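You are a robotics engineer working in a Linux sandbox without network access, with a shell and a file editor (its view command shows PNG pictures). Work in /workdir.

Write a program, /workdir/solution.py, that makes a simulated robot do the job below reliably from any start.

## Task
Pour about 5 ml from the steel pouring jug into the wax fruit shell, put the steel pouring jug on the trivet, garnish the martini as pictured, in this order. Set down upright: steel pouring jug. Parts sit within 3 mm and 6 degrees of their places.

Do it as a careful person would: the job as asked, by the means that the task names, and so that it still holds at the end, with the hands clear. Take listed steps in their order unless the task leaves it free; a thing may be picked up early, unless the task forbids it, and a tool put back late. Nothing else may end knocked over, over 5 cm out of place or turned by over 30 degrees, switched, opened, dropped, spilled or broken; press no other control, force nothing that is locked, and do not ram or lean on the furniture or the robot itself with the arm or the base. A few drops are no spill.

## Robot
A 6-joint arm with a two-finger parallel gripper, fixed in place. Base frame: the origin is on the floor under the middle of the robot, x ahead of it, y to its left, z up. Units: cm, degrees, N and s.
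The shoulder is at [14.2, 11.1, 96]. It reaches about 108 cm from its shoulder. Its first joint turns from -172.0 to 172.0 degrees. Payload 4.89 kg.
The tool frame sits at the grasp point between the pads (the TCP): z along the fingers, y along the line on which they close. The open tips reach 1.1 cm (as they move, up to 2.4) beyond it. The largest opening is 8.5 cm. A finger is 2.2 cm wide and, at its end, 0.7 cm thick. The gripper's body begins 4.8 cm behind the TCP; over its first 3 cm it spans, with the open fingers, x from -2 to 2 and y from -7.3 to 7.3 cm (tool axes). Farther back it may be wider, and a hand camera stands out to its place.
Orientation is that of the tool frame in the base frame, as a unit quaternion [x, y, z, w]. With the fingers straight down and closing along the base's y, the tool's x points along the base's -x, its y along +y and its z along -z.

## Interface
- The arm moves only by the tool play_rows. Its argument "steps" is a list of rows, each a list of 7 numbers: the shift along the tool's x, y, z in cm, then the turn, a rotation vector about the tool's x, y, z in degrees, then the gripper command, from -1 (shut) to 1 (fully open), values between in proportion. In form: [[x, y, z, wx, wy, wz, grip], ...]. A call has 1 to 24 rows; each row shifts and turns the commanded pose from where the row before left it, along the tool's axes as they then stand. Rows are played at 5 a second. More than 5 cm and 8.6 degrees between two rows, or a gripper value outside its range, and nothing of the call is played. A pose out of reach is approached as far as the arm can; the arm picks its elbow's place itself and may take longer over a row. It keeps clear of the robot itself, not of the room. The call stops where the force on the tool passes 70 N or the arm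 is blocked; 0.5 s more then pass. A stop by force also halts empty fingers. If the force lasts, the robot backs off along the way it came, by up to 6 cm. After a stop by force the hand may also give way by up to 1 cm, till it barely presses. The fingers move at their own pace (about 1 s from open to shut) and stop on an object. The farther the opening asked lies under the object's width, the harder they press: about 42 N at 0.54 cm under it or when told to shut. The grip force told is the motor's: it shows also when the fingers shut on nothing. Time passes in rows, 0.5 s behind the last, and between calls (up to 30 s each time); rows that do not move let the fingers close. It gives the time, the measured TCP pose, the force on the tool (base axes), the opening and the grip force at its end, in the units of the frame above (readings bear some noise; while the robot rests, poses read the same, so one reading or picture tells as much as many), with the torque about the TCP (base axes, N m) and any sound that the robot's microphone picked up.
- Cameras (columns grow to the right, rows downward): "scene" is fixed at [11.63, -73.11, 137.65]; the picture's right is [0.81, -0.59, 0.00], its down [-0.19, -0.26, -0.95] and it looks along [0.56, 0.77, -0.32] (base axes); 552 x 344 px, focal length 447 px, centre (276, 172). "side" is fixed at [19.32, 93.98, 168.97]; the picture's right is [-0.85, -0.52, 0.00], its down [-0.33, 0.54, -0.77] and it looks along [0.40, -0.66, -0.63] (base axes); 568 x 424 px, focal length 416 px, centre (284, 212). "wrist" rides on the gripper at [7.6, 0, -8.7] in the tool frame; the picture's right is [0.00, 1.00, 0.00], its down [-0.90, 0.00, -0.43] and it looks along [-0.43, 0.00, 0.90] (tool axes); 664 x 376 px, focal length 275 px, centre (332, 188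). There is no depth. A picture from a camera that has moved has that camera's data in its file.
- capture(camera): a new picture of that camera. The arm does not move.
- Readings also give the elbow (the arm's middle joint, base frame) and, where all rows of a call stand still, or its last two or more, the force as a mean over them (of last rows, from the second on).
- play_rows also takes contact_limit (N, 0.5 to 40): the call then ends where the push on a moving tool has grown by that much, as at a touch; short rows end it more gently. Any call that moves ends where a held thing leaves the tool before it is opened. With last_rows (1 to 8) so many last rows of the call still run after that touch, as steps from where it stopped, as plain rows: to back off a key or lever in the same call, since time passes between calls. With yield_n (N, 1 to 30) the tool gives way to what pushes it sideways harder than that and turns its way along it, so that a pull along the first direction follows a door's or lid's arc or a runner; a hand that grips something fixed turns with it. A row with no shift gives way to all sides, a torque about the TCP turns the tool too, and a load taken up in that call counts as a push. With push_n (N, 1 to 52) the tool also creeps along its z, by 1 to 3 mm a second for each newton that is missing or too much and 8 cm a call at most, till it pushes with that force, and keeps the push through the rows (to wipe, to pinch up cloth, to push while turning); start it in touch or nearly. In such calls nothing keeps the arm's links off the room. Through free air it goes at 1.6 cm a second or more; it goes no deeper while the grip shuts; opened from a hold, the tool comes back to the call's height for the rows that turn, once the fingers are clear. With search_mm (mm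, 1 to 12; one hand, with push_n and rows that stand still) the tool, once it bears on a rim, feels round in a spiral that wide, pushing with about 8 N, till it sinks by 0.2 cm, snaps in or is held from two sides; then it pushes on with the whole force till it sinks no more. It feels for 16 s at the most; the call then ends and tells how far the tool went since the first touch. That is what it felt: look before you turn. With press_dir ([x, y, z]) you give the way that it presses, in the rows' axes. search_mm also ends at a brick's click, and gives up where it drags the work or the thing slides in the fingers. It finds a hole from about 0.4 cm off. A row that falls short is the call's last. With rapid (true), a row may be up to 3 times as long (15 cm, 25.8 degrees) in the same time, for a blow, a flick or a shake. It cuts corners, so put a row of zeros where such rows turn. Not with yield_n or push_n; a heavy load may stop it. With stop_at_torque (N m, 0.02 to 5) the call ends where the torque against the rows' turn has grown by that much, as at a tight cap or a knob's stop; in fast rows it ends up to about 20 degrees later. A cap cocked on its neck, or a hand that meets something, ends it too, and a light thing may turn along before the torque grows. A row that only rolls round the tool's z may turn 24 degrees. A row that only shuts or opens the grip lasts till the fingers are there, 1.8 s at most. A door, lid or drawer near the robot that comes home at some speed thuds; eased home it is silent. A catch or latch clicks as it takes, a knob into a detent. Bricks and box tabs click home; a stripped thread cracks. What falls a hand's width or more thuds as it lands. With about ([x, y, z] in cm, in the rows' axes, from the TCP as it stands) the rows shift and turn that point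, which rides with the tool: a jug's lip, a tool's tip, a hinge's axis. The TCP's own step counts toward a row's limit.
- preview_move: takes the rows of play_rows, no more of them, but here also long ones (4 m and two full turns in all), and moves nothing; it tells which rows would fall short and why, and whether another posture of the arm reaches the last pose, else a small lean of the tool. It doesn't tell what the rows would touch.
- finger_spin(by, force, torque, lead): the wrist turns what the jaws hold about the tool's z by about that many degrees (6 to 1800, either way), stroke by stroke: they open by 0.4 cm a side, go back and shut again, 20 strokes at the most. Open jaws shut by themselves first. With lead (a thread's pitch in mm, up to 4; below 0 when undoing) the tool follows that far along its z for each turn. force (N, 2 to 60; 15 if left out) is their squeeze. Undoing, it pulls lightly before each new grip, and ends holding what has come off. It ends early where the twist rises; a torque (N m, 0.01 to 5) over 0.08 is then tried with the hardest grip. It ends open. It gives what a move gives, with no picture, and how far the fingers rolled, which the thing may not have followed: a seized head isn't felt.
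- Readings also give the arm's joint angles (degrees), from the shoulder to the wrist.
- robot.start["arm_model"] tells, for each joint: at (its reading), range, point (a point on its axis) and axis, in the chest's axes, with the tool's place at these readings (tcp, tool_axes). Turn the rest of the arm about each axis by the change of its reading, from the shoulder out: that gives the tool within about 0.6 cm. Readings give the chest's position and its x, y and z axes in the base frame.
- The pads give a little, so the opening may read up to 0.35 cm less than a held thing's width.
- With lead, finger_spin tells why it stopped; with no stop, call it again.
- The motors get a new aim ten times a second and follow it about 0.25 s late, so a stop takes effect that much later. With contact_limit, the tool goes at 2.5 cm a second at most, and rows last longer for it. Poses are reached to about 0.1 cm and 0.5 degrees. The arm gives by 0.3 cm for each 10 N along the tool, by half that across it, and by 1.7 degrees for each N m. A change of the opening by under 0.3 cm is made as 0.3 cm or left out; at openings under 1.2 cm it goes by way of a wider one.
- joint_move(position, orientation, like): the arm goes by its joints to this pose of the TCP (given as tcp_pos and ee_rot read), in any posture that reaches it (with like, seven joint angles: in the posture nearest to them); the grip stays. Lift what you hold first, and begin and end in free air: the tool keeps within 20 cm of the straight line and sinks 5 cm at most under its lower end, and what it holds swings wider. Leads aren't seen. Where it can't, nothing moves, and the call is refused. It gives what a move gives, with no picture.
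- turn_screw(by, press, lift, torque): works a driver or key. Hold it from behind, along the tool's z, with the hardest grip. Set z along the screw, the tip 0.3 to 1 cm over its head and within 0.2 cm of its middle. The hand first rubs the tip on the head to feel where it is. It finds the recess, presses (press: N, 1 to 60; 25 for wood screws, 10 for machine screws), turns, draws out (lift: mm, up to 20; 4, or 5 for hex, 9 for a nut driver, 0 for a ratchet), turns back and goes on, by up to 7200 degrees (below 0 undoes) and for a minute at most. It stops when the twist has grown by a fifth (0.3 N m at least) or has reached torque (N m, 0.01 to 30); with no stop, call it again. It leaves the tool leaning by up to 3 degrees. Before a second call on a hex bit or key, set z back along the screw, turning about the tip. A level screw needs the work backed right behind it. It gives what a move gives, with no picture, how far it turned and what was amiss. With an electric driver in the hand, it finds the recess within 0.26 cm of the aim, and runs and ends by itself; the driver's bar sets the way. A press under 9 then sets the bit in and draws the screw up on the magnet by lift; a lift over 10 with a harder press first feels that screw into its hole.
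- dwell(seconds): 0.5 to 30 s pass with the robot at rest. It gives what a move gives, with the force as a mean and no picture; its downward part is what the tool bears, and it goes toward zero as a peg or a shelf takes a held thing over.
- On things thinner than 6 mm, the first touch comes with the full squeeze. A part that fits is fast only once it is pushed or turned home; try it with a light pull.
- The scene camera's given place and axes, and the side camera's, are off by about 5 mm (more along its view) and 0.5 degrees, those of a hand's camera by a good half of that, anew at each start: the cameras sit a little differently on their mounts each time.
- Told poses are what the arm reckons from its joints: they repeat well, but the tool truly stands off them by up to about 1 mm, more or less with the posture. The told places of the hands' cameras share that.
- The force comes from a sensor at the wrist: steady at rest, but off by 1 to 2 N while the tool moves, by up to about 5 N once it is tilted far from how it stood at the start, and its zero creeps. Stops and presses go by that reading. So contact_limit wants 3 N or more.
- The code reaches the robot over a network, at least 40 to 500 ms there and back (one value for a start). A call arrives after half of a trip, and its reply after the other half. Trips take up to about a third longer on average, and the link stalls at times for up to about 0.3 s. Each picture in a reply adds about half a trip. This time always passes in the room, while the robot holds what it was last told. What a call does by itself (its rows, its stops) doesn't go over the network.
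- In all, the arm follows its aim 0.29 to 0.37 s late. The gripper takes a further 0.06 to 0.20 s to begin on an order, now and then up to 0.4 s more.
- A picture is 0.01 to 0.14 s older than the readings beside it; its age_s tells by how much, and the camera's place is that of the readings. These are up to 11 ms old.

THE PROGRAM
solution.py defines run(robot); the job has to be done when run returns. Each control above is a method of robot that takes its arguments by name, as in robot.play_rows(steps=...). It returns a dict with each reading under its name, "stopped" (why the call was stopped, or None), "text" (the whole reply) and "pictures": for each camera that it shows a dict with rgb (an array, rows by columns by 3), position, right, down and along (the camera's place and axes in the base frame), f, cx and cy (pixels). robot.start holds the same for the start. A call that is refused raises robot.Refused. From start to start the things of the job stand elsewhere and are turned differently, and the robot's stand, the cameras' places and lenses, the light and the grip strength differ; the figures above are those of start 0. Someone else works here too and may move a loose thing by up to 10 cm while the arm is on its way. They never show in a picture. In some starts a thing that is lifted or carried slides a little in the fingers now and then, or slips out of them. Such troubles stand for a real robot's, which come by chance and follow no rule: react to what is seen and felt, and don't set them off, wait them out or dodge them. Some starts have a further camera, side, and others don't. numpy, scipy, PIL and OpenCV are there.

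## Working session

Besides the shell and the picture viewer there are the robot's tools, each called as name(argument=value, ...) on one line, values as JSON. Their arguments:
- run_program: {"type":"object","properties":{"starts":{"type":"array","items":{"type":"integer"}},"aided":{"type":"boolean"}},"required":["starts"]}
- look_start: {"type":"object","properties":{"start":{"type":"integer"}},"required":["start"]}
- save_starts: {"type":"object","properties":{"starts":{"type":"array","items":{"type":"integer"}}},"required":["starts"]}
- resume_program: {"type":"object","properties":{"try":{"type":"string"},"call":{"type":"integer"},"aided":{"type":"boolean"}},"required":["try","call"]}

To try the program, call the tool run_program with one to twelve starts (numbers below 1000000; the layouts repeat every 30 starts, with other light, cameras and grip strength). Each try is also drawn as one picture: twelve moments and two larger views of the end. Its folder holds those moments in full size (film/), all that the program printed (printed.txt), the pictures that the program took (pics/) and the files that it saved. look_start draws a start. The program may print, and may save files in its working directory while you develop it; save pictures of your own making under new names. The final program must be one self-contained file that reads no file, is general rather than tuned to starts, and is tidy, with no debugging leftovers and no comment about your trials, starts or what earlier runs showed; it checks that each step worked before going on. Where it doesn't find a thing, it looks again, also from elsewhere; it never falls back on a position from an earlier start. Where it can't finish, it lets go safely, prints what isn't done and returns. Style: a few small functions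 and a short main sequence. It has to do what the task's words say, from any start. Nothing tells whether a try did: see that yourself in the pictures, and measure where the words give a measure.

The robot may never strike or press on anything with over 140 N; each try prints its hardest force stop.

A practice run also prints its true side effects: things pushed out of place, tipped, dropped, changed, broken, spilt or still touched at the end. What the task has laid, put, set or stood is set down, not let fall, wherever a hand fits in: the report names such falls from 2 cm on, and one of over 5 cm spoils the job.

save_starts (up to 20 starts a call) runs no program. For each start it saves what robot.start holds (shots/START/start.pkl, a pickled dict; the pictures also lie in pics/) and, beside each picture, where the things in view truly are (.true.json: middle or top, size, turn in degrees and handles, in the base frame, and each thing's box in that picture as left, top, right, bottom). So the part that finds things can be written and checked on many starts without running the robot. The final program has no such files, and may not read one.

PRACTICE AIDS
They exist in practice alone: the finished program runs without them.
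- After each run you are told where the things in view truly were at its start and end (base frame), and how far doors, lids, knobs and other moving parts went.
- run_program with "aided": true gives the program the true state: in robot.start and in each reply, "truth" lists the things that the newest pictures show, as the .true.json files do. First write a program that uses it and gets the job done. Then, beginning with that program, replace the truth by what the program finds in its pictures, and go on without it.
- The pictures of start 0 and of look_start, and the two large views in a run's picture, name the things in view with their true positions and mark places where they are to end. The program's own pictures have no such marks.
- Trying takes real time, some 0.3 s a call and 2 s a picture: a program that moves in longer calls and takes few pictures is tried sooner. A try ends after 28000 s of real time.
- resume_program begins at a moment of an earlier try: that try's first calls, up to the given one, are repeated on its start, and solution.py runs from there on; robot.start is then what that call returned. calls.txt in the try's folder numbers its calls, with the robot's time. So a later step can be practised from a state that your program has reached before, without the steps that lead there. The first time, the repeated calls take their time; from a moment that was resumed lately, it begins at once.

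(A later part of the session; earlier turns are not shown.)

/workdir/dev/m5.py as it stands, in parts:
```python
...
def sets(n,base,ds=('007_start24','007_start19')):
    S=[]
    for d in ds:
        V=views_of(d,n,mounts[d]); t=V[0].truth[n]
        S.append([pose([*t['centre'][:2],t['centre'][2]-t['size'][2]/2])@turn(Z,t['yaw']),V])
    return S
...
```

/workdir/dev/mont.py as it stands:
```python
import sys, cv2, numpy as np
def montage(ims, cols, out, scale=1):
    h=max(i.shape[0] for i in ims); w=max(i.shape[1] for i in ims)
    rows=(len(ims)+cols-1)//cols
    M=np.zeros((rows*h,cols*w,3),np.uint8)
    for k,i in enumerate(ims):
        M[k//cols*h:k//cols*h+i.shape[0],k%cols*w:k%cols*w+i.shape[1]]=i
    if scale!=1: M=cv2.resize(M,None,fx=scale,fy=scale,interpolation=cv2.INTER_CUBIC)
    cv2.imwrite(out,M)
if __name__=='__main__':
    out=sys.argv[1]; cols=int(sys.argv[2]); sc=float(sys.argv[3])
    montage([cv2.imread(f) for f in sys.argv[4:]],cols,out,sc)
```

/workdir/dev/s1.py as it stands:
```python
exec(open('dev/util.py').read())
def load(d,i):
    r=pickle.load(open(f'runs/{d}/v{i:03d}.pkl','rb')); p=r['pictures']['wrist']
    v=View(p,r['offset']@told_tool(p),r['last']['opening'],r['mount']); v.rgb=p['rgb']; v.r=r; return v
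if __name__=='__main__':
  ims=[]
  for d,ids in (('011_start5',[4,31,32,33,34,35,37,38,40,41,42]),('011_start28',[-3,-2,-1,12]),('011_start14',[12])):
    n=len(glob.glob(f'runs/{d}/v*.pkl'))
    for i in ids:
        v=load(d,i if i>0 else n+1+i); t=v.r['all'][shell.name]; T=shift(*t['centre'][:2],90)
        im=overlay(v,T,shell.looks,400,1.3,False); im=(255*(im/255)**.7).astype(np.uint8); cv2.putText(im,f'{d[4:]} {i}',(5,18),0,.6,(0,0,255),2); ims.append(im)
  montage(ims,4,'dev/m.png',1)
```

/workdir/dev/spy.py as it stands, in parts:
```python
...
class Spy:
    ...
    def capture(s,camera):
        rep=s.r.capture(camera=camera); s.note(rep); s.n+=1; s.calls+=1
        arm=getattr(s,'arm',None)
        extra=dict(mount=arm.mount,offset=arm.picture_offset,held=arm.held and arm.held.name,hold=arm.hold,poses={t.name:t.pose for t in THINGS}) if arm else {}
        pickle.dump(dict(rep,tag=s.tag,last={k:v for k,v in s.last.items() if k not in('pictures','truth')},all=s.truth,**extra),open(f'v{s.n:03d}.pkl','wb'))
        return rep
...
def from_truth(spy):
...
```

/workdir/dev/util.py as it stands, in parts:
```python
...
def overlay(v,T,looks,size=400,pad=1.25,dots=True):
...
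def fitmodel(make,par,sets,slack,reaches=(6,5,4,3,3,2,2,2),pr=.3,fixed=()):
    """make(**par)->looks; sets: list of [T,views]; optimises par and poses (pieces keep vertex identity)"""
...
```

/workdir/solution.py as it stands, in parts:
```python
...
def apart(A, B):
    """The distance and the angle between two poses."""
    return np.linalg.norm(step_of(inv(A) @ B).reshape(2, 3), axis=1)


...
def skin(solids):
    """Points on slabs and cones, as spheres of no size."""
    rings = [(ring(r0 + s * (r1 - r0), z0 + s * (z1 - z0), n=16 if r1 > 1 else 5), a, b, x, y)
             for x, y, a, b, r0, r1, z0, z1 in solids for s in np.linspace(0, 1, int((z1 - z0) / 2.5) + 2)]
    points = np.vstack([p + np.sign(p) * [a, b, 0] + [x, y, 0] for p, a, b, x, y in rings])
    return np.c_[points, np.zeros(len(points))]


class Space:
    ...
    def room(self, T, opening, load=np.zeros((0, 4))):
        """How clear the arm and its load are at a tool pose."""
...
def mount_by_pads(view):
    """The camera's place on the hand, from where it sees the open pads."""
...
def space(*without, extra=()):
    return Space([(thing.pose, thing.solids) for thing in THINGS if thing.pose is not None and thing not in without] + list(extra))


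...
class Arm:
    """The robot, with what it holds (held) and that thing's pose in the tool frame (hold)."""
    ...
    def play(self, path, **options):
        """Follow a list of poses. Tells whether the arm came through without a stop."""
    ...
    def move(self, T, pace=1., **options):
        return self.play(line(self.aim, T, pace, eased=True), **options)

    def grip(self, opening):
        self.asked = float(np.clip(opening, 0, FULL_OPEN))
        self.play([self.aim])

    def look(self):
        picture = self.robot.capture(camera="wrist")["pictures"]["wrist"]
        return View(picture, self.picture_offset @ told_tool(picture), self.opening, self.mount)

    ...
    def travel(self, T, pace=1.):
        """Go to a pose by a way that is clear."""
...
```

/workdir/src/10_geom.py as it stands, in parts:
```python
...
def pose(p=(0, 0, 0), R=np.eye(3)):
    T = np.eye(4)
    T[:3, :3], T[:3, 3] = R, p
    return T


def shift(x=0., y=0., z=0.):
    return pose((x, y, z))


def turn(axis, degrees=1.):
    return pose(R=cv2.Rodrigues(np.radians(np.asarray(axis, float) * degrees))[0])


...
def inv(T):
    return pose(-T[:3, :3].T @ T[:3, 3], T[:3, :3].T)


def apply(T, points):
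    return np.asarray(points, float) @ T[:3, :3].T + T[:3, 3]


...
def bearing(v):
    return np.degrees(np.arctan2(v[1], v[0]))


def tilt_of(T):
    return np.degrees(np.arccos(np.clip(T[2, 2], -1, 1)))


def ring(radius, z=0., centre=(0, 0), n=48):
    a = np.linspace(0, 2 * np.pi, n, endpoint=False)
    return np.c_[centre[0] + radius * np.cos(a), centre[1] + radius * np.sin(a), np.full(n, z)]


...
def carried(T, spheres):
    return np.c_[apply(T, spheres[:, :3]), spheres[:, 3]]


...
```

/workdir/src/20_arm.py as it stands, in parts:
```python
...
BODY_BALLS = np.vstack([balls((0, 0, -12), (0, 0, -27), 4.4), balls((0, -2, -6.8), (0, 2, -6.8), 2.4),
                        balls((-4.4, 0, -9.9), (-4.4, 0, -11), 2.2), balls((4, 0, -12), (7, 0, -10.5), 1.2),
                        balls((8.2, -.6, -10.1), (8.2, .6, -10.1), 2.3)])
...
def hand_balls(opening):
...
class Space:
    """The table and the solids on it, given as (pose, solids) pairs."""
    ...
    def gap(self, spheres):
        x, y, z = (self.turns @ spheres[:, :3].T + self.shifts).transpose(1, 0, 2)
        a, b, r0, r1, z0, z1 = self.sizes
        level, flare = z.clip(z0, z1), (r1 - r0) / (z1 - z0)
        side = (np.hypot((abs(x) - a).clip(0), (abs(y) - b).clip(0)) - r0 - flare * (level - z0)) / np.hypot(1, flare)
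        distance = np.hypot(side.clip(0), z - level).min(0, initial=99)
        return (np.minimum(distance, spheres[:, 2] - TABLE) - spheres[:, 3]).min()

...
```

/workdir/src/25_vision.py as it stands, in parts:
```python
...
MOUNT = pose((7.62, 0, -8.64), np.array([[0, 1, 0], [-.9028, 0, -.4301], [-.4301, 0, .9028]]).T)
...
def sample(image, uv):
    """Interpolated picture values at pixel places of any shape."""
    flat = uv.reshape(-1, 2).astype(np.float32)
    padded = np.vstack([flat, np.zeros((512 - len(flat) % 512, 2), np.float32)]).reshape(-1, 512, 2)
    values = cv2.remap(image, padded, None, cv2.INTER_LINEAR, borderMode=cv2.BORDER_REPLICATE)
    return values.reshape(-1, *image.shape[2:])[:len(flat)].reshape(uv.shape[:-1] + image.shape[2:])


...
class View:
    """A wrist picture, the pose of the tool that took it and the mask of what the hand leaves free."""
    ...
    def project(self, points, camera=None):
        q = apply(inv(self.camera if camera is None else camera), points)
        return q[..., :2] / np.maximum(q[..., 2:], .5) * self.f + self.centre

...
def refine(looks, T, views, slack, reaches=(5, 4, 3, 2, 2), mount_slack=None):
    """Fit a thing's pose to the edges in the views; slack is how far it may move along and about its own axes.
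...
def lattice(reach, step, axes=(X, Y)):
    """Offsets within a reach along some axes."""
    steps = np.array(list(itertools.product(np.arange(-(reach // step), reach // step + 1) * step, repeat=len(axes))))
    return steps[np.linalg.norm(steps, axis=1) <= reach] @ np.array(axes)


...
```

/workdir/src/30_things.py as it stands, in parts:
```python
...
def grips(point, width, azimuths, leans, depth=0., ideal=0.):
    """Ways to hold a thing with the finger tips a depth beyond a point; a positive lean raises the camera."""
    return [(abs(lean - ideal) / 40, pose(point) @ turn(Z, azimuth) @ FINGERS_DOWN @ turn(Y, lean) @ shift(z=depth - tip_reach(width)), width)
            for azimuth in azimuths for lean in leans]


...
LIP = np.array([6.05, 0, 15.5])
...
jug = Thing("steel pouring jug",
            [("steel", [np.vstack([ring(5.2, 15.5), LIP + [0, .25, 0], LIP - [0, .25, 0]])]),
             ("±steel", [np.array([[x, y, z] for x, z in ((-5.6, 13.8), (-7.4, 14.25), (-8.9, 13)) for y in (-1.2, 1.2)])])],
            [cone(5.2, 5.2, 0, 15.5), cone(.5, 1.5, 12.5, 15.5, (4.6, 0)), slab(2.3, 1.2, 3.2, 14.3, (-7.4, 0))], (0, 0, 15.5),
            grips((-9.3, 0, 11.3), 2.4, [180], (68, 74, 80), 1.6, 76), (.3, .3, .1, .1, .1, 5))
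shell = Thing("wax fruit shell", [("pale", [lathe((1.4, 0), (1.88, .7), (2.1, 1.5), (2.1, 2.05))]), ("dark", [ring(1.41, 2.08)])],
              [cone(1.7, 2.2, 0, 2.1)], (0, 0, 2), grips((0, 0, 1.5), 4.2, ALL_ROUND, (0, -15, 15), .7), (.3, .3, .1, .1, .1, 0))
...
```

View /workdir/dev/m.png

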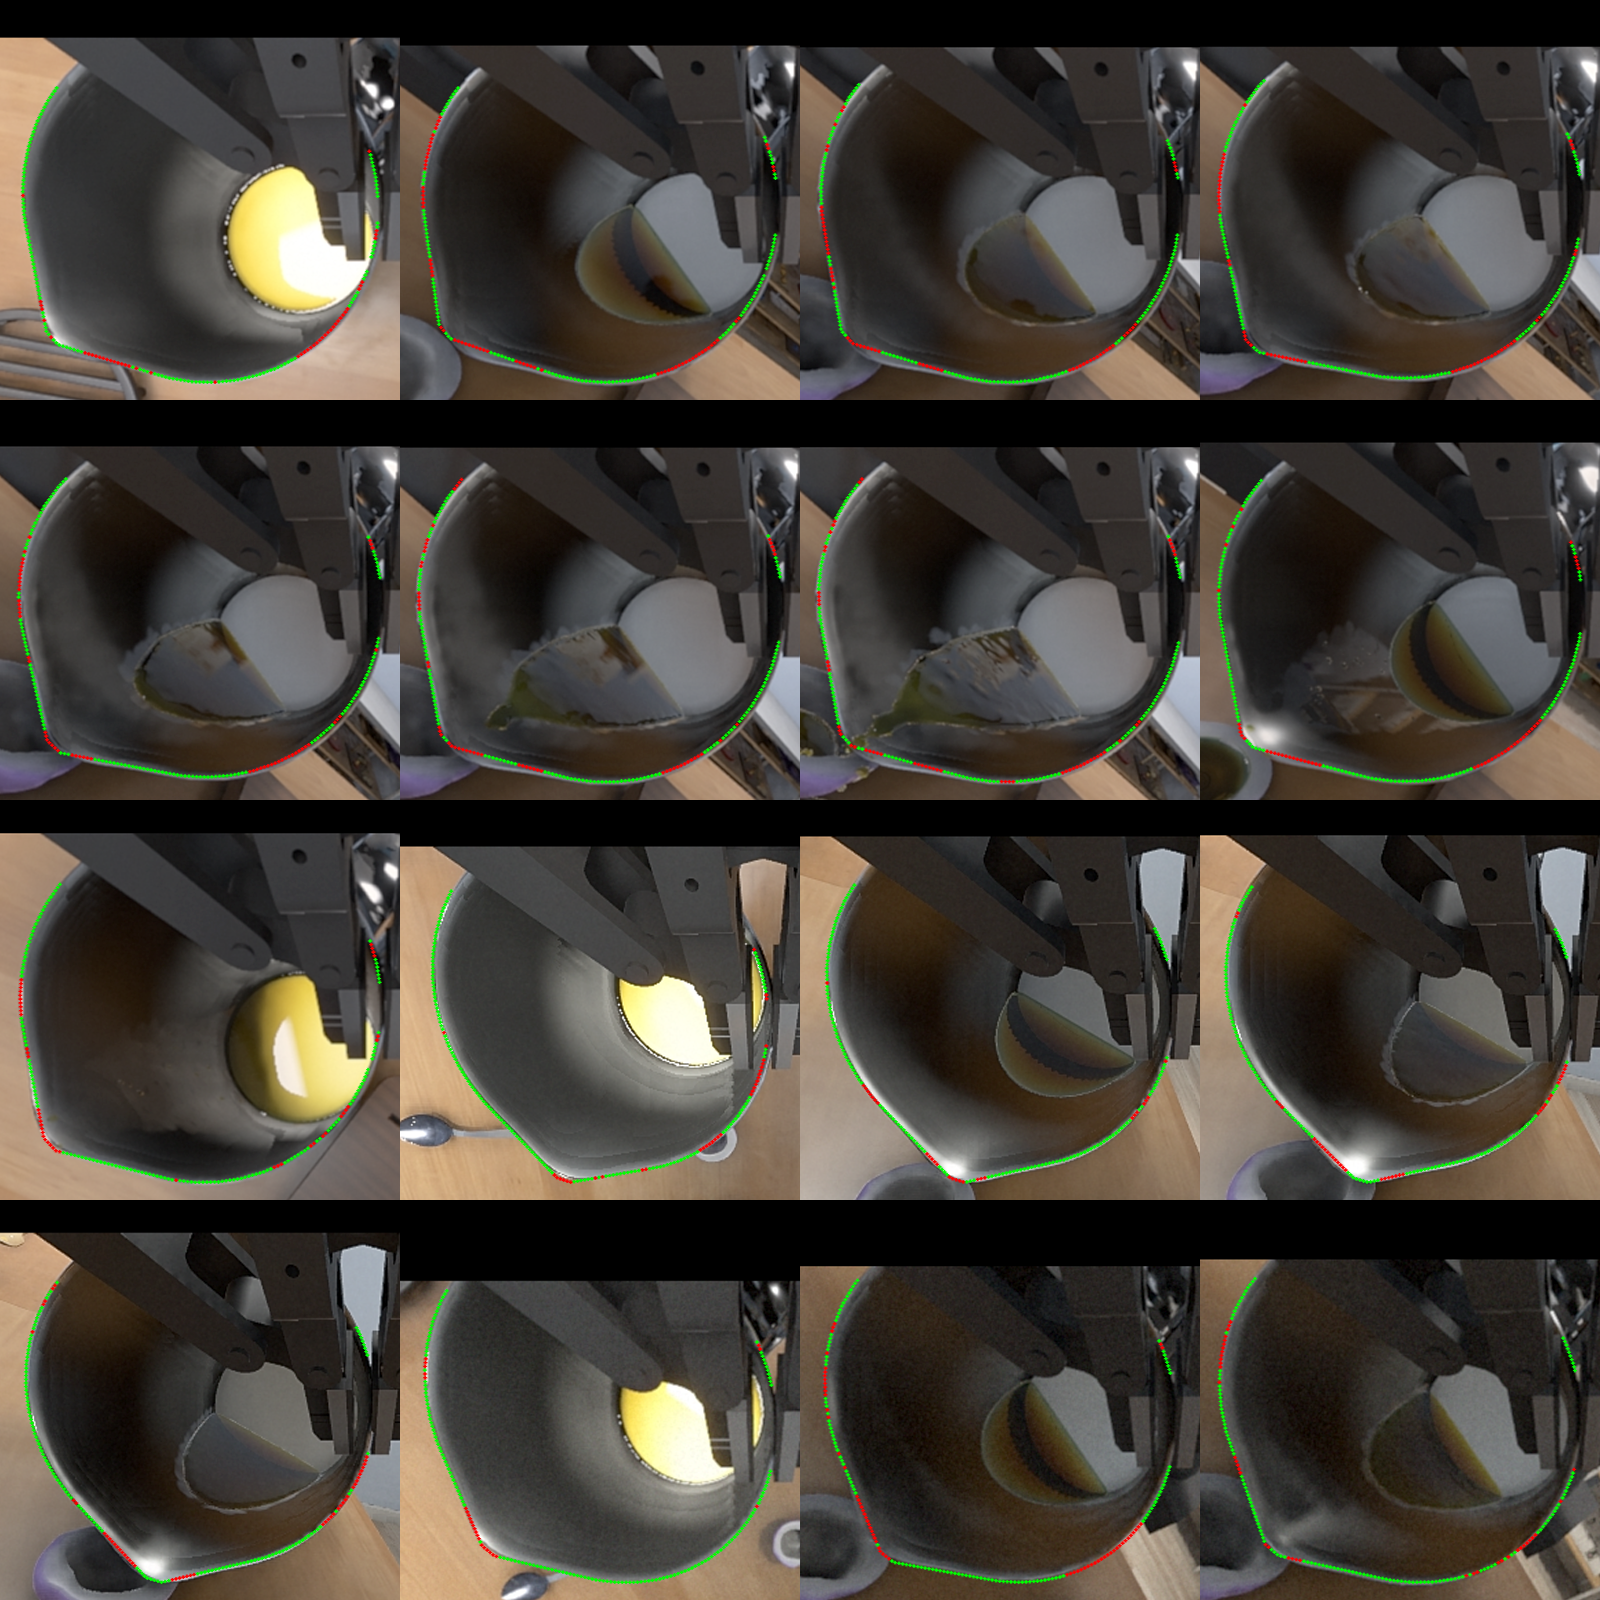

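```bash
cd /workdir && cat > dev/t2.py <<'E'
exec(open('dev/util.py').read())
pic=dict(rgb=np.zeros((376,664,3),np.uint8),f=275.,cx=332,cy=188)
def pinch(az,L,depth,s=1):
    mid=apply(turn(Z,s*az),[5.1,0,15.5-depth/2*np.cos(np.radians(L))])
    return grips(mid,.3,[s*(az+90)],[L],depth/2)[0][1]
for az in (110,120,130,140,150):
    for L in (0,15,30):
      for depth in (3.6,):
       for roll in (0,15):
        G=pinch(az,L,depth)
        J=shift(-.3,0,93.2)@turn(Y,81)@turn(Z,roll)@pose(-LIP); T=J@G
        v=View(pic,T,.3,MOUNT); uv=v.project(lattice(1.4,.1)+[0,0,91.9]); fr=(sample(v.free,uv)*((uv>0)&(uv<[664,376])).all(1)).mean()
        d=v.camera[:3,3]-[0,0,92]
        com=apply(J,[-.3,0,6.5])-apply(T,[0,0,2.4-depth/2]); tq=np.cross(com,[0,0,-.038])@T[:3,:3]
        print(az,L,roll,'vis %.2f'%fr,'uv',uv.mean(0).round(),'cam',d.round(1),'elev %.0f'%np.degrees(np.arcsin(d[2]/np.linalg.norm(d))),'torque',tq.round(2),'tool z',T[:3,2].round(2),'tcp z %.1f'%T[2,3],'gap %.1f'%Space([(shift(z=100)@J,jug.solids)]).gap(carried(shift(z=100)@T,BODY_BALLS)),'hand %.1f'%Space([]).gap(carried(T,hand_balls(.5))))
E
python dev/t2.py
```

```text
110 0 0 vis 0.70 uv [638.  86.] cam [6.9 7.4 3. ] elev 16 torque [-0.06  0.25 -0.18] tool z [-0.99 -0.   -0.16] tcp z 100.7 gap 3.2 hand 2.2
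110 0 15 vis 0.64 uv [647.  93.] cam [6.6 7.  4.9] elev 27 torque [-0.12  0.22 -0.16] tool z [-0.99 -0.   -0.16] tcp z 101.7 gap 3.2 hand 4.0
110 15 0 vis 1.00 uv [579.  72.] cam [8.2 6.5 5.7] elev 29 torque [-0.01  0.26 -0.19] tool z [-0.92  0.09 -0.39] tcp z 100.9 gap 3.0 hand 5.3
110 15 15 vis 1.00 uv [588.  77.] cam [8.  5.5 7.3] elev 37 torque [-0.08  0.22 -0.19] tool z [-0.92  0.15 -0.36] tcp z 101.8 gap 3.0 hand 6.7
110 30 0 vis 1.00 uv [532.  79.] cam [8.9 5.5 8.7] elev 40 torque [ 0.03  0.26 -0.19] tool z [-0.78  0.17 -0.6 ] tcp z 101.0 gap 2.4 hand 8.6
110 30 15 vis 1.00 uv [540.  83.] cam [8.7 3.8 9.9] elev 46 torque [-0.03  0.23 -0.2 ] tool z [-0.79  0.29 -0.54] tcp z 101.9 gap 2.4 hand 9.6
120 0 0 vis 0.42 uv [673. 109.] cam [6.7 8.2 4.3] elev 22 torque [-0.11  0.23 -0.17] tool z [-0.99 -0.   -0.16] tcp z 101.5 gap 3.2 hand 3.5
120 0 15 vis 0.36 uv [679. 117.] cam [6.4 7.4 6.4] elev 33 torque [-0.16  0.19 -0.14] tool z [-0.99 -0.   -0.16] tcp z 102.3 gap 3.2 hand 5.5
120 15 0 vis 0.93 uv [613.  90.] cam [8.1 6.9 6.9] elev 33 torque [-0.06  0.24 -0.19] tool z [-0.92  0.13 -0.37] tcp z 101.6 gap 3.0 hand 6.4
120 15 15 vis 0.89 uv [621.  97.] cam [7.8 5.6 8.5] elev 42 torque [-0.12  0.19 -0.18] tool z [-0.93  0.18 -0.33] tcp z 102.5 gap 3.0 hand 7.9
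120 30 0 vis 1.00 uv [564.  93.] cam [8.7 5.4 9.6] elev 43 torque [-0.01  0.24 -0.2 ] tool z [-0.79  0.25 -0.56] tcp z 101.8 gap 2.4 hand 9.4
120 30 15 vis 1.00 uv [571.  98.] cam [ 8.6  3.4 10.7] elev 49 torque [-0.08  0.2  -0.2 ] tool z [-0.8   0.35 -0.48] tcp z 102.6 gap 2.4 hand 10.0
130 0 0 vis 0.19 uv [697. 137.] cam [6.5 8.8 5.8] elev 28 torque [-0.14  0.21 -0.15] tool z [-0.99 -0.   -0.16] tcp z 102.2 gap 3.2 hand 4.9
130 0 15 vis 0.15 uv [700. 146.] cam [6.1 7.6 7.9] elev 39 torque [-0.19  0.16 -0.11] tool z [-0.99 -0.   -0.16] tcp z 102.9 gap 3.2 hand 7.1
130 15 0 vis 0.71 uv [642. 114.] cam [7.9 7.1 8.1] elev 37 torque [-0.1   0.21 -0.18] tool z [-0.92  0.17 -0.35] tcp z 102.3 gap 3.0 hand 7.5
130 15 15 vis 0.66 uv [648. 123.] cam [7.6 5.4 9.7] elev 46 torque [-0.16  0.16 -0.16] tool z [-0.93  0.21 -0.3 ] tcp z 103.0 gap 3.0 hand 9.1
130 30 0 vis 1.00 uv [593. 112.] cam [ 8.6  5.2 10.5] elev 46 torque [-0.06  0.21 -0.2 ] tool z [-0.8   0.32 -0.51] tcp z 102.5 gap 2.4 hand 10.2
130 30 15 vis 1.00 uv [600. 118.] cam [ 8.4  3.  11.6] elev 52 torque [-0.12  0.16 -0.2 ] tool z [-0.81  0.41 -0.42] tcp z 103.1 gap 2.4 hand 9.9
140 0 0 vis 0.06 uv [711. 168.] cam [6.2 9.1 7.4] elev 34 torque [-0.18  0.17 -0.12] tool z [-0.99 -0.   -0.16] tcp z 102.8 gap 3.2 hand 6.5
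140 0 15 vis 0.05 uv [711. 177.] cam [5.9 7.5 9.5] elev 45 torque [-0.22  0.12 -0.08] tool z [-0.99 -0.   -0.16] tcp z 103.3 gap 3.2 hand 8.5
140 15 0 vis 0.48 uv [664. 144.] cam [7.7 7.1 9.3] elev 42 torque [-0.14  0.18 -0.17] tool z [-0.93  0.2  -0.32] tcp z 102.9 gap 3.0 hand 8.7
140 15 15 vis 0.44 uv [668. 153.] cam [ 7.4  5.1 10.9] elev 50 torque [-0.19  0.12 -0.14] tool z [-0.94  0.23 -0.26] tcp z 103.4 gap 3.0 hand 9.2
140 30 0 vis 0.94 uv [619. 135.] cam [ 8.5  4.8 11.4] elev 49 torque [-0.1   0.18 -0.2 ] tool z [-0.81  0.38 -0.45] tcp z 103.1 gap 2.4 hand 10.1
140 30 15 vis 0.91 uv [625. 143.] cam [ 8.3  2.4 12.3] elev 55 torque [-0.15  0.12 -0.18] tool z [-0.82  0.45 -0.34] tcp z 103.5 gap 2.4 hand 9.6
150 0 0 vis 0.02 uv [715. 201.] cam [6.  9.1 8.9] elev 39 torque [-0.2   0.14 -0.1 ] tool z [-0.99 -0.   -0.16] tcp z 103.3 gap 3.2 hand 8.1
150 0 15 vis 0.03 uv [713. 210.] cam [ 5.7  7.1 11.1] elev 51 torque [-0.23  0.07 -0.05] tool z [-0.99 -0.   -0.16] tcp z 103.6 gap 3.2 hand 8.5
150 15 0 vis 0.31 uv [680. 176.] cam [ 7.5  6.9 10.5] elev 46 torque [-0.17  0.14 -0.15] tool z [-0.93  0.22 -0.28] tcp z 103.4 gap 3.0 hand 9.5
150 15 15 vis 0.29 uv [682. 185.] cam [ 7.2  4.6 12. ] elev 54 torque [-0.21  0.07 -0.11] tool z [-0.94  0.25 -0.22] tcp z 103.7 gap 3.0 hand 9.0
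150 30 0 vis 0.74 uv [641. 163.] cam [ 8.3  4.3 12.2] elev 52 torque [-0.14  0.14 -0.19] tool z [-0.82  0.43 -0.38] tcp z 103.5 gap 2.4 hand 10.0
150 30 15 vis 0.70 uv [646. 172.] cam [ 8.2  1.7 12.9] elev 57 torque [-0.18  0.07 -0.17] tool z [-0.84  0.48 -0.26] tcp z 103.7 gap 2.4 hand 9.3
```

```bash
cd /workdir && cat > dev/s3.py <<'E'
exec(open('dev/s1.py').read().split("if __name__")[0])
ims=[];sets=[];meta=[]
C=shift(z=15.5)
def make(r=5.2,lip=6.05,lw=.25,br=4.7,lz=0): return [('±steel',[np.vstack([ring(r,0),[lip,lw,lz],[lip,-lw,lz]])]),('light',[ring(br,-15.3)])]
for d,ids in (('011_start5',[4,12,20,28,31,38]),('011_start14',[4,12,25]),('011_start28',[4,12,25])):
    hold=None
    for i in ids:
        v=load(d,i); r=v.r
        if hold is None: hold=r['hold']
        T,sup=refine(make()[:1],v.tool@hold@C,[v],[.5,.5,.5,5,5,5],(14,10,7,5,3,2,2))
        T,sup=refine(make(),T,[v],[.5,.5,.5,5,5,5],(12,10,7,5,3,2,2))
        hold=inv(v.tool)@T@inv(C); sets.append([T,[v]]); meta.append((d,i))
par=fitmodel(make,dict(r=5.2,lip=6.05,lw=.25,br=4.7,lz=0),sets,[.5,.5,.5,5,5,5],fixed=('r','lz'))
for (T,(v,)),m in zip(sets,meta):
    t=v.r['all'][jug.name]; J=T@inv(C); sh=v.r['all'][shell.name]['centre']
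    print(m,'tilt %.1f'%tilt_of(T),t['tilt'],'dc',(apply(J,[-2.15,0,7.75])-t['centre']).round(2),'pad r %.2f'%np.hypot(*apply(inv(J)@v.tool,[0,0,1])[:2]),'lip-shell',apply(inv(shift(*sh[:2],90)@turn(Z,bearing(T[:3,2]))),apply(J,LIP)).round(2))
    ims.append(overlay(v,T,make(**par),400,1.1))
montage(ims,4,'dev/m.png',1)
E
python dev/s3.py | grep -v '^    \['
```

```text
{'r': 5.2, 'lip': 5.998, 'lw': 0.347, 'br': 4.6, 'lz': 0.0} support 0.61
('011_start5', 4) tilt 69.2 67 dc [0.21 0.14 0.43] pad r 4.98 lip-shell [-0.06  0.67  5.73]
('011_start5', 12) tilt 76.4 73 dc [0.38 0.09 0.56] pad r 5.01 lip-shell [0.34 1.06 3.43]
('011_start5', 20) tilt 75.8 76 dc [ 0.19 -0.01  0.05] pad r 5.07 lip-shell [0.87 1.56 3.1 ]
('011_start5', 28) tilt 79.7 80 dc [0.22 0.04 0.05] pad r 5.06 lip-shell [0.95 1.64 3.09]
('011_start5', 31) tilt 84.2 81 dc [ 0.33 -0.02  0.45] pad r 5.05 lip-shell [0.63 1.12 2.8 ]
('011_start5', 38) tilt 57.9 57 dc [0.14 0.09 0.27] pad r 5.04 lip-shell [0.41 1.22 7.99]
('011_start14', 4) tilt 63.7 63 dc [0.02 0.14 0.28] pad r 4.86 lip-shell [0.52 1.39 6.19]
('011_start14', 12) tilt 71.4 74 dc [ 0.54 -0.36 -0.3 ] pad r 4.78 lip-shell [0.29 1.67 3.37]
('011_start14', 25) tilt 74.1 76 dc [ 0.06  0.32 -0.  ] pad r 4.89 lip-shell [1.1  1.63 3.11]
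('011_start28', 4) tilt 73.6 63 dc [0.66 0.45 2.37] pad r 4.22 lip-shell [0.19 2.24 7.  ]
('011_start28', 12) tilt 70.0 73 dc [-0.03 -0.43 -0.3 ] pad r 4.83 lip-shell [0.3  1.4  3.58]
('011_start28', 25) tilt 82.5 75 dc [0.41 0.01 1.18] pad r 4.80 lip-shell [0.43 2.13 3.1 ]
```

View /workdir/dev/m.png

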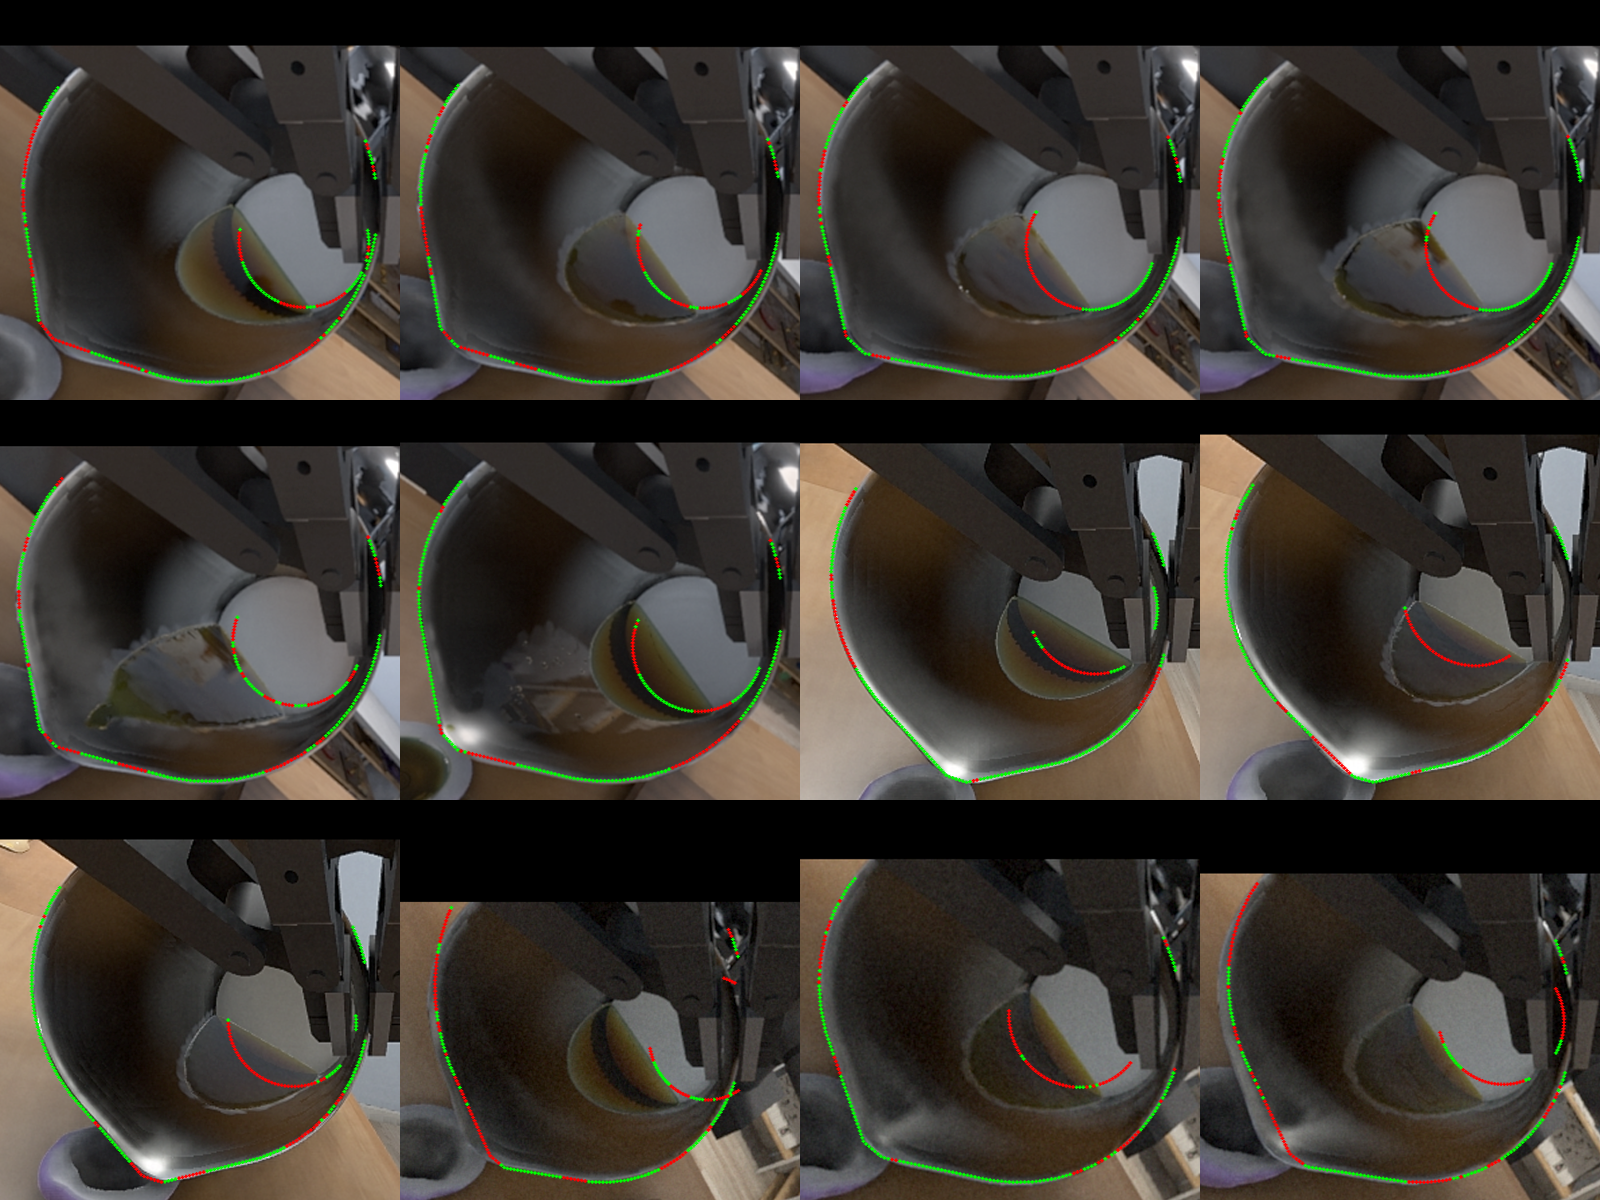

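```bash
cd /workdir && cat > dev/e5.py <<'E'
VARS=[(145,30,3.6,15),(145,15,3.6,15),(145,0,3.6,15),(130,15,3.6,15),(130,30,3.6,15),(115,15,3.6,15),(145,30,4.4,15),(145,30,3.6,0),(115,0,3.6,15),(130,15,4.4,15),(145,20,3.,25),(138,22,3.6,25)]
SETS={62.8:[0,1,2,3],62.1:[4,5,6,7],66.4:[8,9,10,11],51.6:[1,4,6,9]}
def pinch(az,L,depth,s=1):
    mid=apply(turn(Z,s*az),[5.1,0,15.5-depth/2*np.cos(np.radians(L))])
    return grips(mid,.3,[s*(az+90)],[L],depth/2)[0][1]
def run(robot):
    spy=Spy(robot); arm=Arm(spy); spy.arm=arm
    if len(spy.truth)<11: spy.capture('scene')
    from_truth(spy); arm.mount=mount_by_pads(arm.look())
    for k in SETS.get(spy.truth[jug.name]['centre'][0],[0,3,11,8]):
        az,L,depth,roll=VARS[k]; from_truth(spy); free=space(jug); opts=[]
        for s in (1,-1):
            G=pinch(az,L,depth,s); load=carried(inv(G),skin(jug.solids))
            def at(yaw,th,s=s): return pose([*shell.pose[:2,3],max(96,94+15.5*np.cos(np.radians(th)))])@turn(Z,yaw)@turn(Y,th)@turn(Z,s*roll)@pose(-LIP)
            r=min(free.room(jug.pose@G@shift(z=-b),2.4) for b in (0,6.5))
            for y in range(0,360,15):
                if min(r,*(free.room(at(y,th)@G,.4,load) for th in (0,20,45,70)))>.3: opts.append((apart(jug.pose,at(y,0))[1],y,G,at))
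        if not opts: print(VARS[k],'none'); continue
        _,yaw,G,at=min(opts,key=lambda o:o[0]); J0=jug.pose
        spy.tag=f'pre{k}'; arm.grip(2.4); arm.travel(jug.pose@G@shift(z=-7.5)); arm.look(); arm.move(jug.pose@G,.5)
        arm.grip(0); arm.held,arm.hold=jug,inv(arm.tool)@jug.pose
        def err(tag):
            spy.tag=f'{tag}{k}'; arm.look(); t=spy.truth[jug.name]; P=arm.tool@arm.hold
            return f"{tag} {t['tilt']-tilt_of(P):.0f} {(apply(inv(P),t['centre'])-[-2.15,0,7.75]).round(1)} o={arm.opening}"
        arm.move(shift(z=4)@arm.aim,.3); out=[err('up')]; H=inv(arm.hold)
        arm.travel(at(yaw,0)@H,.7); arm.play([at(yaw,th)@H for th in np.r_[3:70:3.,70,70]]); out.append(err('tilt'))
        arm.play([at(yaw,th)@H for th in [70,66,70,66,70,66,70,70,70,70,70,70,70,70,70,70,70,70]]); out.append(err('later'))
        arm.play([at(yaw,th)@H for th in np.r_[66:0:-4,0]]); out.append(err('back'))
        print(VARS[k],arm.reading['gripper_force'],*out)
        arm.travel(shift(z=3)@J0@H,.7); arm.move(shift(z=-.3)@J0@H,.3,contact_limit=5)
        arm.grip(2.4); arm.held=None; arm.move(arm.aim@shift(z=-7.5)); spy.tag='after'; arm.look()
E
cat src/[1-8]*.py dev/spy.py dev/e5.py > solution.py
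```

```text
(no output)
```

run_program(starts=[28,14,0,5,19], aided=true)

```text
start 28: the program ran to its end; ended at 150 s after 83 calls; force stops 0; side effects: none; picture: runs/012_start28/film.png
truly, at the start (base frame, cm): steel pouring jug middle [62.8, -11.7, 97.8], turned 12.0 degrees; wax fruit shell middle [61.7, 2.6, 91.1], turned -73.0 degrees; trivet top [81.5, -34.5, 91.8], turned -90.0 degrees; serving board middle [58.0, 22.5, 90.9], turned -89.0 degrees; martini candle middle [63.6, 52.2, 99.9], turned 132.0 degrees; shot glass candle middle [63.2, 40.5, 95.6], turned -138.0 degrees; wax cream swirl middle [48.5, 38.3, 92.4], turned -167.0 degrees; name sign middle [51.6, 42.4, 92.4], turned -86.0 degrees; wax jasmine blossom middle [47.1, 61.8, 91.0], turned -144.0 degrees; wax lime slice middle [52.0, 58.0, 92.4], turned -86.0 degrees; striped wax straw middle [68.7, 41.6, 94.2], turned -86.0 degrees
truly, at the end (base frame, cm): steel pouring jug middle [62.9, -11.4, 97.8], turned 14.0 degrees; wax fruit shell middle [61.7, 2.6, 91.1], turned -73.0 degrees; trivet top [81.5, -34.5, 91.8], turned -90.0 degrees; serving board middle [58.0, 22.5, 90.9], turned -89.0 degrees; martini candle middle [63.6, 52.2, 99.9], turned 132.0 degrees; shot glass candle middle [63.2, 40.5, 95.6], turned -138.0 degrees; wax cream swirl middle [48.5, 38.3, 92.4], turned -167.0 degrees; name sign middle [51.6, 42.4, 92.4], turned -86.0 degrees; wax jasmine blossom middle [47.1, 61.8, 91.0], turned -144.0 degrees; wax lime slice middle [52.0, 58.0, 92.4], turned -86.0 degrees; striped wax straw middle [68.7, 41.6, 94.2], turned -86.0 degrees; waxy teaspoon middle [82.1, -2.5, 90.7], turned -1.0 degrees; trivet middle [81.5, -34.5, 90.9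], turned -90.0 degrees
(145, 30, 3.6, 15) 26.4 up -0 [-0.   0.1 -0. ] o=0.63 tilt -1 [ 0.  0. -0.] o=0.63 later 0 [ 0.   0.1 -0. ] o=0.63 back 0 [-0.1  0.1 -0.2] o=0.63
(145, 15, 3.6, 15) 25.9 up -0 [-0.   0.1 -0. ] o=0.56 tilt 0 [0.1 0.  0. ] o=0.56 later 0 [ 0.2  0.1 -0. ] o=0.56 back 1 [ 0.   0.2 -0. ] o=0.56
(145, 0, 3.6, 15) 24.8 up 1 [-0.1 -0.1 -0.2] o=0.49 tilt 0 [ 0.1 -0.  -0. ] o=0.49 later 0 [ 0.1 -0.1 -0. ] o=0.49 back 1 [-0.  -0.1 -0.1] o=0.49
(130, 15, 3.6, 15) 25.2 up -0 [ 0.1  0.2 -0. ] o=0.53 tilt 0 [ 0.2  0.1 -0. ] o=0.53 later -0 [0.2 0.1 0. ] o=0.53 back 1 [ 0.1  0.1 -0.1] o=0.53

start 14: the program ran to its end; ended at 138 s after 81 calls; force stops 0; side effects: none; picture: runs/012_start14/film.png
truly, at the start (base frame, cm): steel pouring jug middle [62.1, -17.2, 97.8], turned 61.0 degrees; wax fruit shell middle [61.9, -2.6, 91.1], turned -104.0 degrees; trivet top [81.5, -34.5, 91.8], turned -90.0 degrees; serving board middle [60.2, 19.1, 90.9], turned -66.0 degrees; martini candle middle [71.7, 60.1, 99.9], turned -1.0 degrees; shot glass candle middle [64.6, 41.1, 95.6], turned -14.0 degrees; wax cream swirl middle [59.5, 47.8, 92.4], turned -90.0 degrees; name sign middle [52.8, 42.4, 92.4], turned -90.0 degrees; wax jasmine blossom middle [62.3, 62.9, 91.0], turned 18.0 degrees; wax lime slice middle [54.2, 57.9, 92.4], turned -90.0 degrees; striped wax straw middle [69.8, 40.6, 94.2], turned -90.0 degrees
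truly, at the end (base frame, cm): steel pouring jug middle [62.8, -16.1, 97.8], turned 58.0 degrees; wax fruit shell middle [61.9, -2.6, 91.1], turned -104.0 degrees; trivet top [81.5, -34.5, 91.8], turned -90.0 degrees; serving board middle [60.2, 19.1, 90.9], turned -66.0 degrees; martini candle middle [71.7, 60.1, 99.9], turned -1.0 degrees; shot glass candle middle [64.6, 41.1, 95.6], turned -14.0 degrees; wax cream swirl middle [59.5, 47.8, 92.4], turned -90.0 degrees; name sign middle [52.8, 42.4, 92.4], turned -90.0 degrees; wax jasmine blossom middle [62.3, 62.9, 91.0], turned 18.0 degrees; wax lime slice middle [54.2, 57.9, 92.4], turned -90.0 degrees; striped wax straw middle [69.8, 40.6, 94.2], turned -90.0 degrees; trivet middle [81.5, -34.5, 90.9], turned -90.0 degrees; waxy teaspoon middle [82.1, -2.5, 90.7], turned -1.0 degrees; wooden stirring paddle middle [73.8, -59.0, 90.3], turned 88.0 degrees
(130, 30, 3.6, 15) 30.4 up -0 [-0.  -0.1 -0. ] o=0.59 tilt -0 [ 0.  -0.1 -0. ] o=0.59 later -0 [ 0.  -0.2 -0. ] o=0.59 back -0 [ 0.  -0.2 -0.1] o=0.59
(115, 15, 3.6, 15) 29.2 up -0 [-0. -0. -0.] o=0.52 tilt -5 [ 0.7 -0.3 -0.1] o=0.49 later -5 [ 0.7 -0.4 -0.2] o=0.49 back 7 [ 0.6 -0.3 -0.1] o=0.49
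(145, 30, 4.4, 15) 31.3 up -0 [-0.4  0.2 -0.1] o=0.76 tilt 0 [-0.2  0.1 -0. ] o=0.76 later -0 [-0.2  0.1 -0. ] o=0.76 back 1 [-0.3  0.3 -0.1] o=0.72
(145, 30, 3.6, 0) 30.7 up -0 [-0.2  0.2  0. ] o=0.65 tilt -2 [ 0.2  0.4 -0.2] o=0.65 later -2 [ 0.1  0.4 -0.1] o=0.65 back 3 [ 0.1  0.5 -0.2] o=0.65

start 0: the program ran to its end; ended at 138 s after 81 calls; force stops 0; side effects: none; picture: runs/012_start0/film.png
truly, at the start (base frame, cm): steel pouring jug middle [66.4, -9.8, 97.8], turned -167.0 degrees; wax fruit shell middle [63.3, 5.3, 91.1], turned -75.0 degrees; trivet top [86.5, -29.5, 91.8], turned -90.0 degrees; serving board middle [63.7, 20.5, 90.9], turned -157.0 degrees; martini candle middle [70.6, 62.6, 99.9], turned 78.0 degrees; shot glass candle middle [68.3, 43.2, 95.6], turned -48.0 degrees; wax cream swirl middle [60.7, 47.3, 92.4], turned -26.0 degrees; name sign middle [57.0, 47.1, 92.4], turned -93.0 degrees; wax jasmine blossom middle [51.4, 60.9, 91.0], turned -121.0 degrees; wax lime slice middle [59.2, 62.5, 92.4], turned -93.0 degrees; striped wax straw middle [73.9, 44.3, 94.2], turned -93.0 degrees
truly, at the end (base frame, cm): steel pouring jug middle [66.5, -9.8, 97.8], turned -165.0 degrees; wax fruit shell middle [63.3, 5.3, 91.1], turned -75.0 degrees; trivet top [86.5, -29.5, 91.8], turned -90.0 degrees; serving board middle [63.7, 20.5, 90.9], turned -157.0 degrees; martini candle middle [70.6, 62.6, 99.9], turned 78.0 degrees; shot glass candle middle [68.3, 43.2, 95.6], turned -48.0 degrees; wax cream swirl middle [60.7, 47.3, 92.4], turned -26.0 degrees; name sign middle [57.0, 47.1, 92.4], turned -93.0 degrees; wax jasmine blossom middle [51.4, 60.9, 91.0], turned -121.0 degrees; wax lime slice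 middle [59.2, 62.5, 92.4], turned -93.0 degrees; striped wax straw middle [73.9, 44.3, 94.2], turned -93.0 degrees; waxy teaspoon middle [87.1, 2.5, 90.7], turned -1.0 degrees; trivet middle [86.5, -29.5, 90.9], turned -90.0 degrees
(115, 0, 3.6, 15) 39.7 up 1 [-0.2  0.1 -0.1] o=0.44 tilt 0 [-0.1  0.2 -0.1] o=0.44 later -1 [-0.1  0.1 -0.1] o=0.44 back 1 [-0.1  0.2 -0.1] o=0.44
(130, 15, 4.4, 15) 40.2 up 0 [0.  0.1 0. ] o=0.53 tilt -0 [-0.   0.2 -0.1] o=0.53 later 0 [-0.   0.2 -0.1] o=0.53 back 0 [-0.   0.2 -0.1] o=0.53
(145, 20, 3.0, 25) 40.8 up -0 [ 0.  -0.1 -0. ] o=0.55 tilt -1 [ 0.  -0.1 -0.1] o=0.55 later 0 [ 0.  -0.2 -0.1] o=0.55 back 1 [-0.  -0.1 -0.1] o=0.55
(138, 22, 3.6, 25) 40.5 up -0 [-0.  -0.1 -0.1] o=0.55 tilt 0 [-0.1 -0.1 -0.1] o=0.55 later 0 [-0.  -0.1 -0.1] o=0.55 back -0 [-0.  -0.2 -0. ] o=0.55

start 5: the program ran to its end; ended at 145 s after 81 calls; force stops 0; side effects: none; picture: runs/012_start5/film.png
truly, at the start (base frame, cm): steel pouring jug middle [51.6, 1.4, 97.8], turned -45.0 degrees; wax fruit shell middle [49.6, 14.8, 91.1], turned -90.0 degrees; trivet top [71.5, -19.5, 91.8], turned -90.0 degrees; serving board middle [52.9, 35.0, 90.9], turned -103.0 degrees; martini candle middle [62.2, 75.2, 99.9], turned -81.0 degrees; shot glass candle middle [47.9, 52.5, 95.6], turned 171.0 degrees; wax cream swirl middle [48.5, 65.9, 92.4], turned 101.0 degrees; name sign middle [42.5, 57.5, 92.4], turned -90.0 degrees; wax jasmine blossom middle [38.7, 68.9, 92.0], turned 41.0 degrees; wax lime slice middle [44.0, 73.0, 92.4], turned -90.0 degrees; striped wax straw middle [59.5, 55.5, 94.2], turned -90.0 degrees
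truly, at the end (base frame, cm): steel pouring jug middle [50.8, -0.2, 97.8], turned -55.0 degrees; wax fruit shell middle [49.6, 14.8, 91.1], turned -90.0 degrees; trivet top [71.5, -19.5, 91.8], turned -90.0 degrees; serving board middle [52.9, 35.0, 90.9], turned -103.0 degrees; martini candle middle [62.2, 75.2, 99.9], turned -81.0 degrees; shot glass candle middle [47.9, 52.5, 95.6], turned 171.0 degrees; wax cream swirl middle [48.5, 65.9, 92.4], turned 101.0 degrees; name sign middle [42.5, 57.5, 92.4], turned -90.0 degrees; wax jasmine blossom middle [38.7, 68.9, 92.0], turned 41.0 degrees; wax lime slice middle [44.0, 73.0, 92.4], turned -90.0 degrees; waxy teaspoon middle [72.1, 12.5, 90.7], turned -1.0 degrees; trivet middle [71.5, -19.5, 90.9], turned -90.0 degrees
(145, 15, 3.6, 15) 24.7 up 2 [ 0.2 -0.3 -0.2] o=0.52 tilt -1 [ 0.2 -0.3 -0.2] o=0.52 later -1 [ 0.2 -0.3 -0.2] o=0.52 back 2 [ 0.2 -0.3 -0.2] o=0.52
(130, 30, 3.6, 15) 26.0 up -0 [-0.1 -0.1 -0. ] o=0.64 tilt 0 [ 0.  -0.2 -0. ] o=0.64 later 0 [ 0.  -0.2  0. ] o=0.64 back 0 [ 0.  -0.2 -0. ] o=0.6
(145, 30, 4.4, 15) 26.0 up -0 [-0.2 -0.1 -0. ] o=0.76 tilt 0 [-0.2 -0.1 -0.1] o=0.76 later 0 [-0.2 -0.2 -0. ] o=0.76 back -1 [-0.2 -0.1 -0. ] o=0.72
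(130, 15, 4.4, 15) 24.6 up 1 [ 0.1 -0.2 -0. ] o=0.52 tilt 0 [ 0.1 -0.1 -0.1] o=0.52 later 0 [ 0.1 -0.1 -0.1] o=0.52 back -0 [ 0.1 -0.1 -0.1] o=0.52

start 19: the program ran to its end; ended at 138 s after 81 calls; force stops 0; side effects: none; picture: runs/012_start19/film.png
truly, at the start (base frame, cm): steel pouring jug middle [58.2, -7.5, 97.8], turned -166.0 degrees; wax fruit shell middle [55.1, 7.9, 91.1], turned -71.0 degrees; trivet top [76.5, -29.5, 91.8], turned -90.0 degrees; serving board middle [52.5, 25.3, 90.9], turned 173.0 degrees; martini candle middle [61.0, 55.3, 99.9], turned -81.0 degrees; shot glass candle middle [54.2, 44.3, 95.6], turned 45.0 degrees; wax cream swirl middle [50.6, 59.9, 92.4], turned 176.0 degrees; name sign middle [45.3, 48.4, 92.4], turned -93.0 degrees; wax jasmine blossom middle [45.7, 57.4, 92.3], turned -93.0 degrees; wax lime slice middle [47.6, 63.8, 92.4], turned -93.0 degrees; striped wax straw middle [62.2, 45.6, 94.2], turned -93.0 degrees
truly, at the end (base frame, cm): steel pouring jug middle [58.0, -7.0, 97.8], turned -171.0 degrees; wax fruit shell middle [55.1, 7.9, 91.1], turned -71.0 degrees; trivet top [76.5, -29.5, 91.8], turned -90.0 degrees; serving board middle [52.5, 25.3, 90.9], turned 173.0 degrees; martini candle middle [61.0, 55.3, 99.9], turned -81.0 degrees; shot glass candle middle [54.2, 44.3, 95.6], turned 45.0 degrees; wax cream swirl middle [50.6, 59.9, 92.4], turned 176.0 degrees; name sign middle [45.3, 48.4, 92.4], turned -93.0 degrees; wax jasmine blossom middle [45.7, 57.4, 92.3], turned -93.0 degrees; wax lime slice middle [47.6, 63.8, 92.4], turned -93.0 degrees; striped wax straw middle [62.2, 45.6, 94.2], turned -93.0 degrees; waxy teaspoon middle [77.1, 2.5, 90.7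], turned -1.0 degrees; trivet middle [76.5, -29.5, 90.9], turned -90.0 degrees
(145, 30, 3.6, 15) 37.6 up -0 [-0.2 -0.  -0. ] o=0.64 tilt -0 [-0.1 -0.1 -0.1] o=0.68 later -0 [-0.1 -0.1  0. ] o=0.68 back -0 [-0.1 -0.1 -0. ] o=0.64
(130, 15, 3.6, 15) 34.8 up -0 [-0.  -0.2 -0.1] o=0.52 tilt -0 [ 0.  -0.2 -0.1] o=0.48 later 0 [ 0.  -0.2 -0.1] o=0.48 back 1 [-0.  -0.2 -0.2] o=0.52
(138, 22, 3.6, 25) 37.0 up -0 [ 0.  -0.1 -0. ] o=0.56 tilt -0 [ 0.1 -0.1 -0. ] o=0.6 later 0 [-0.  -0.1 -0.1] o=0.6 back 0 [ 0.  -0.2  0. ] o=0.56
(115, 0, 3.6, 15) 35.2 up 0 [-0.1 -0.1 -0.1] o=0.44 tilt -0 [ 0.1 -0.  -0. ] o=0.44 later -1 [ 0.  -0.1 -0.1] o=0.44 back 2 [ 0.  -0.2 -0.2] o=0.44
```

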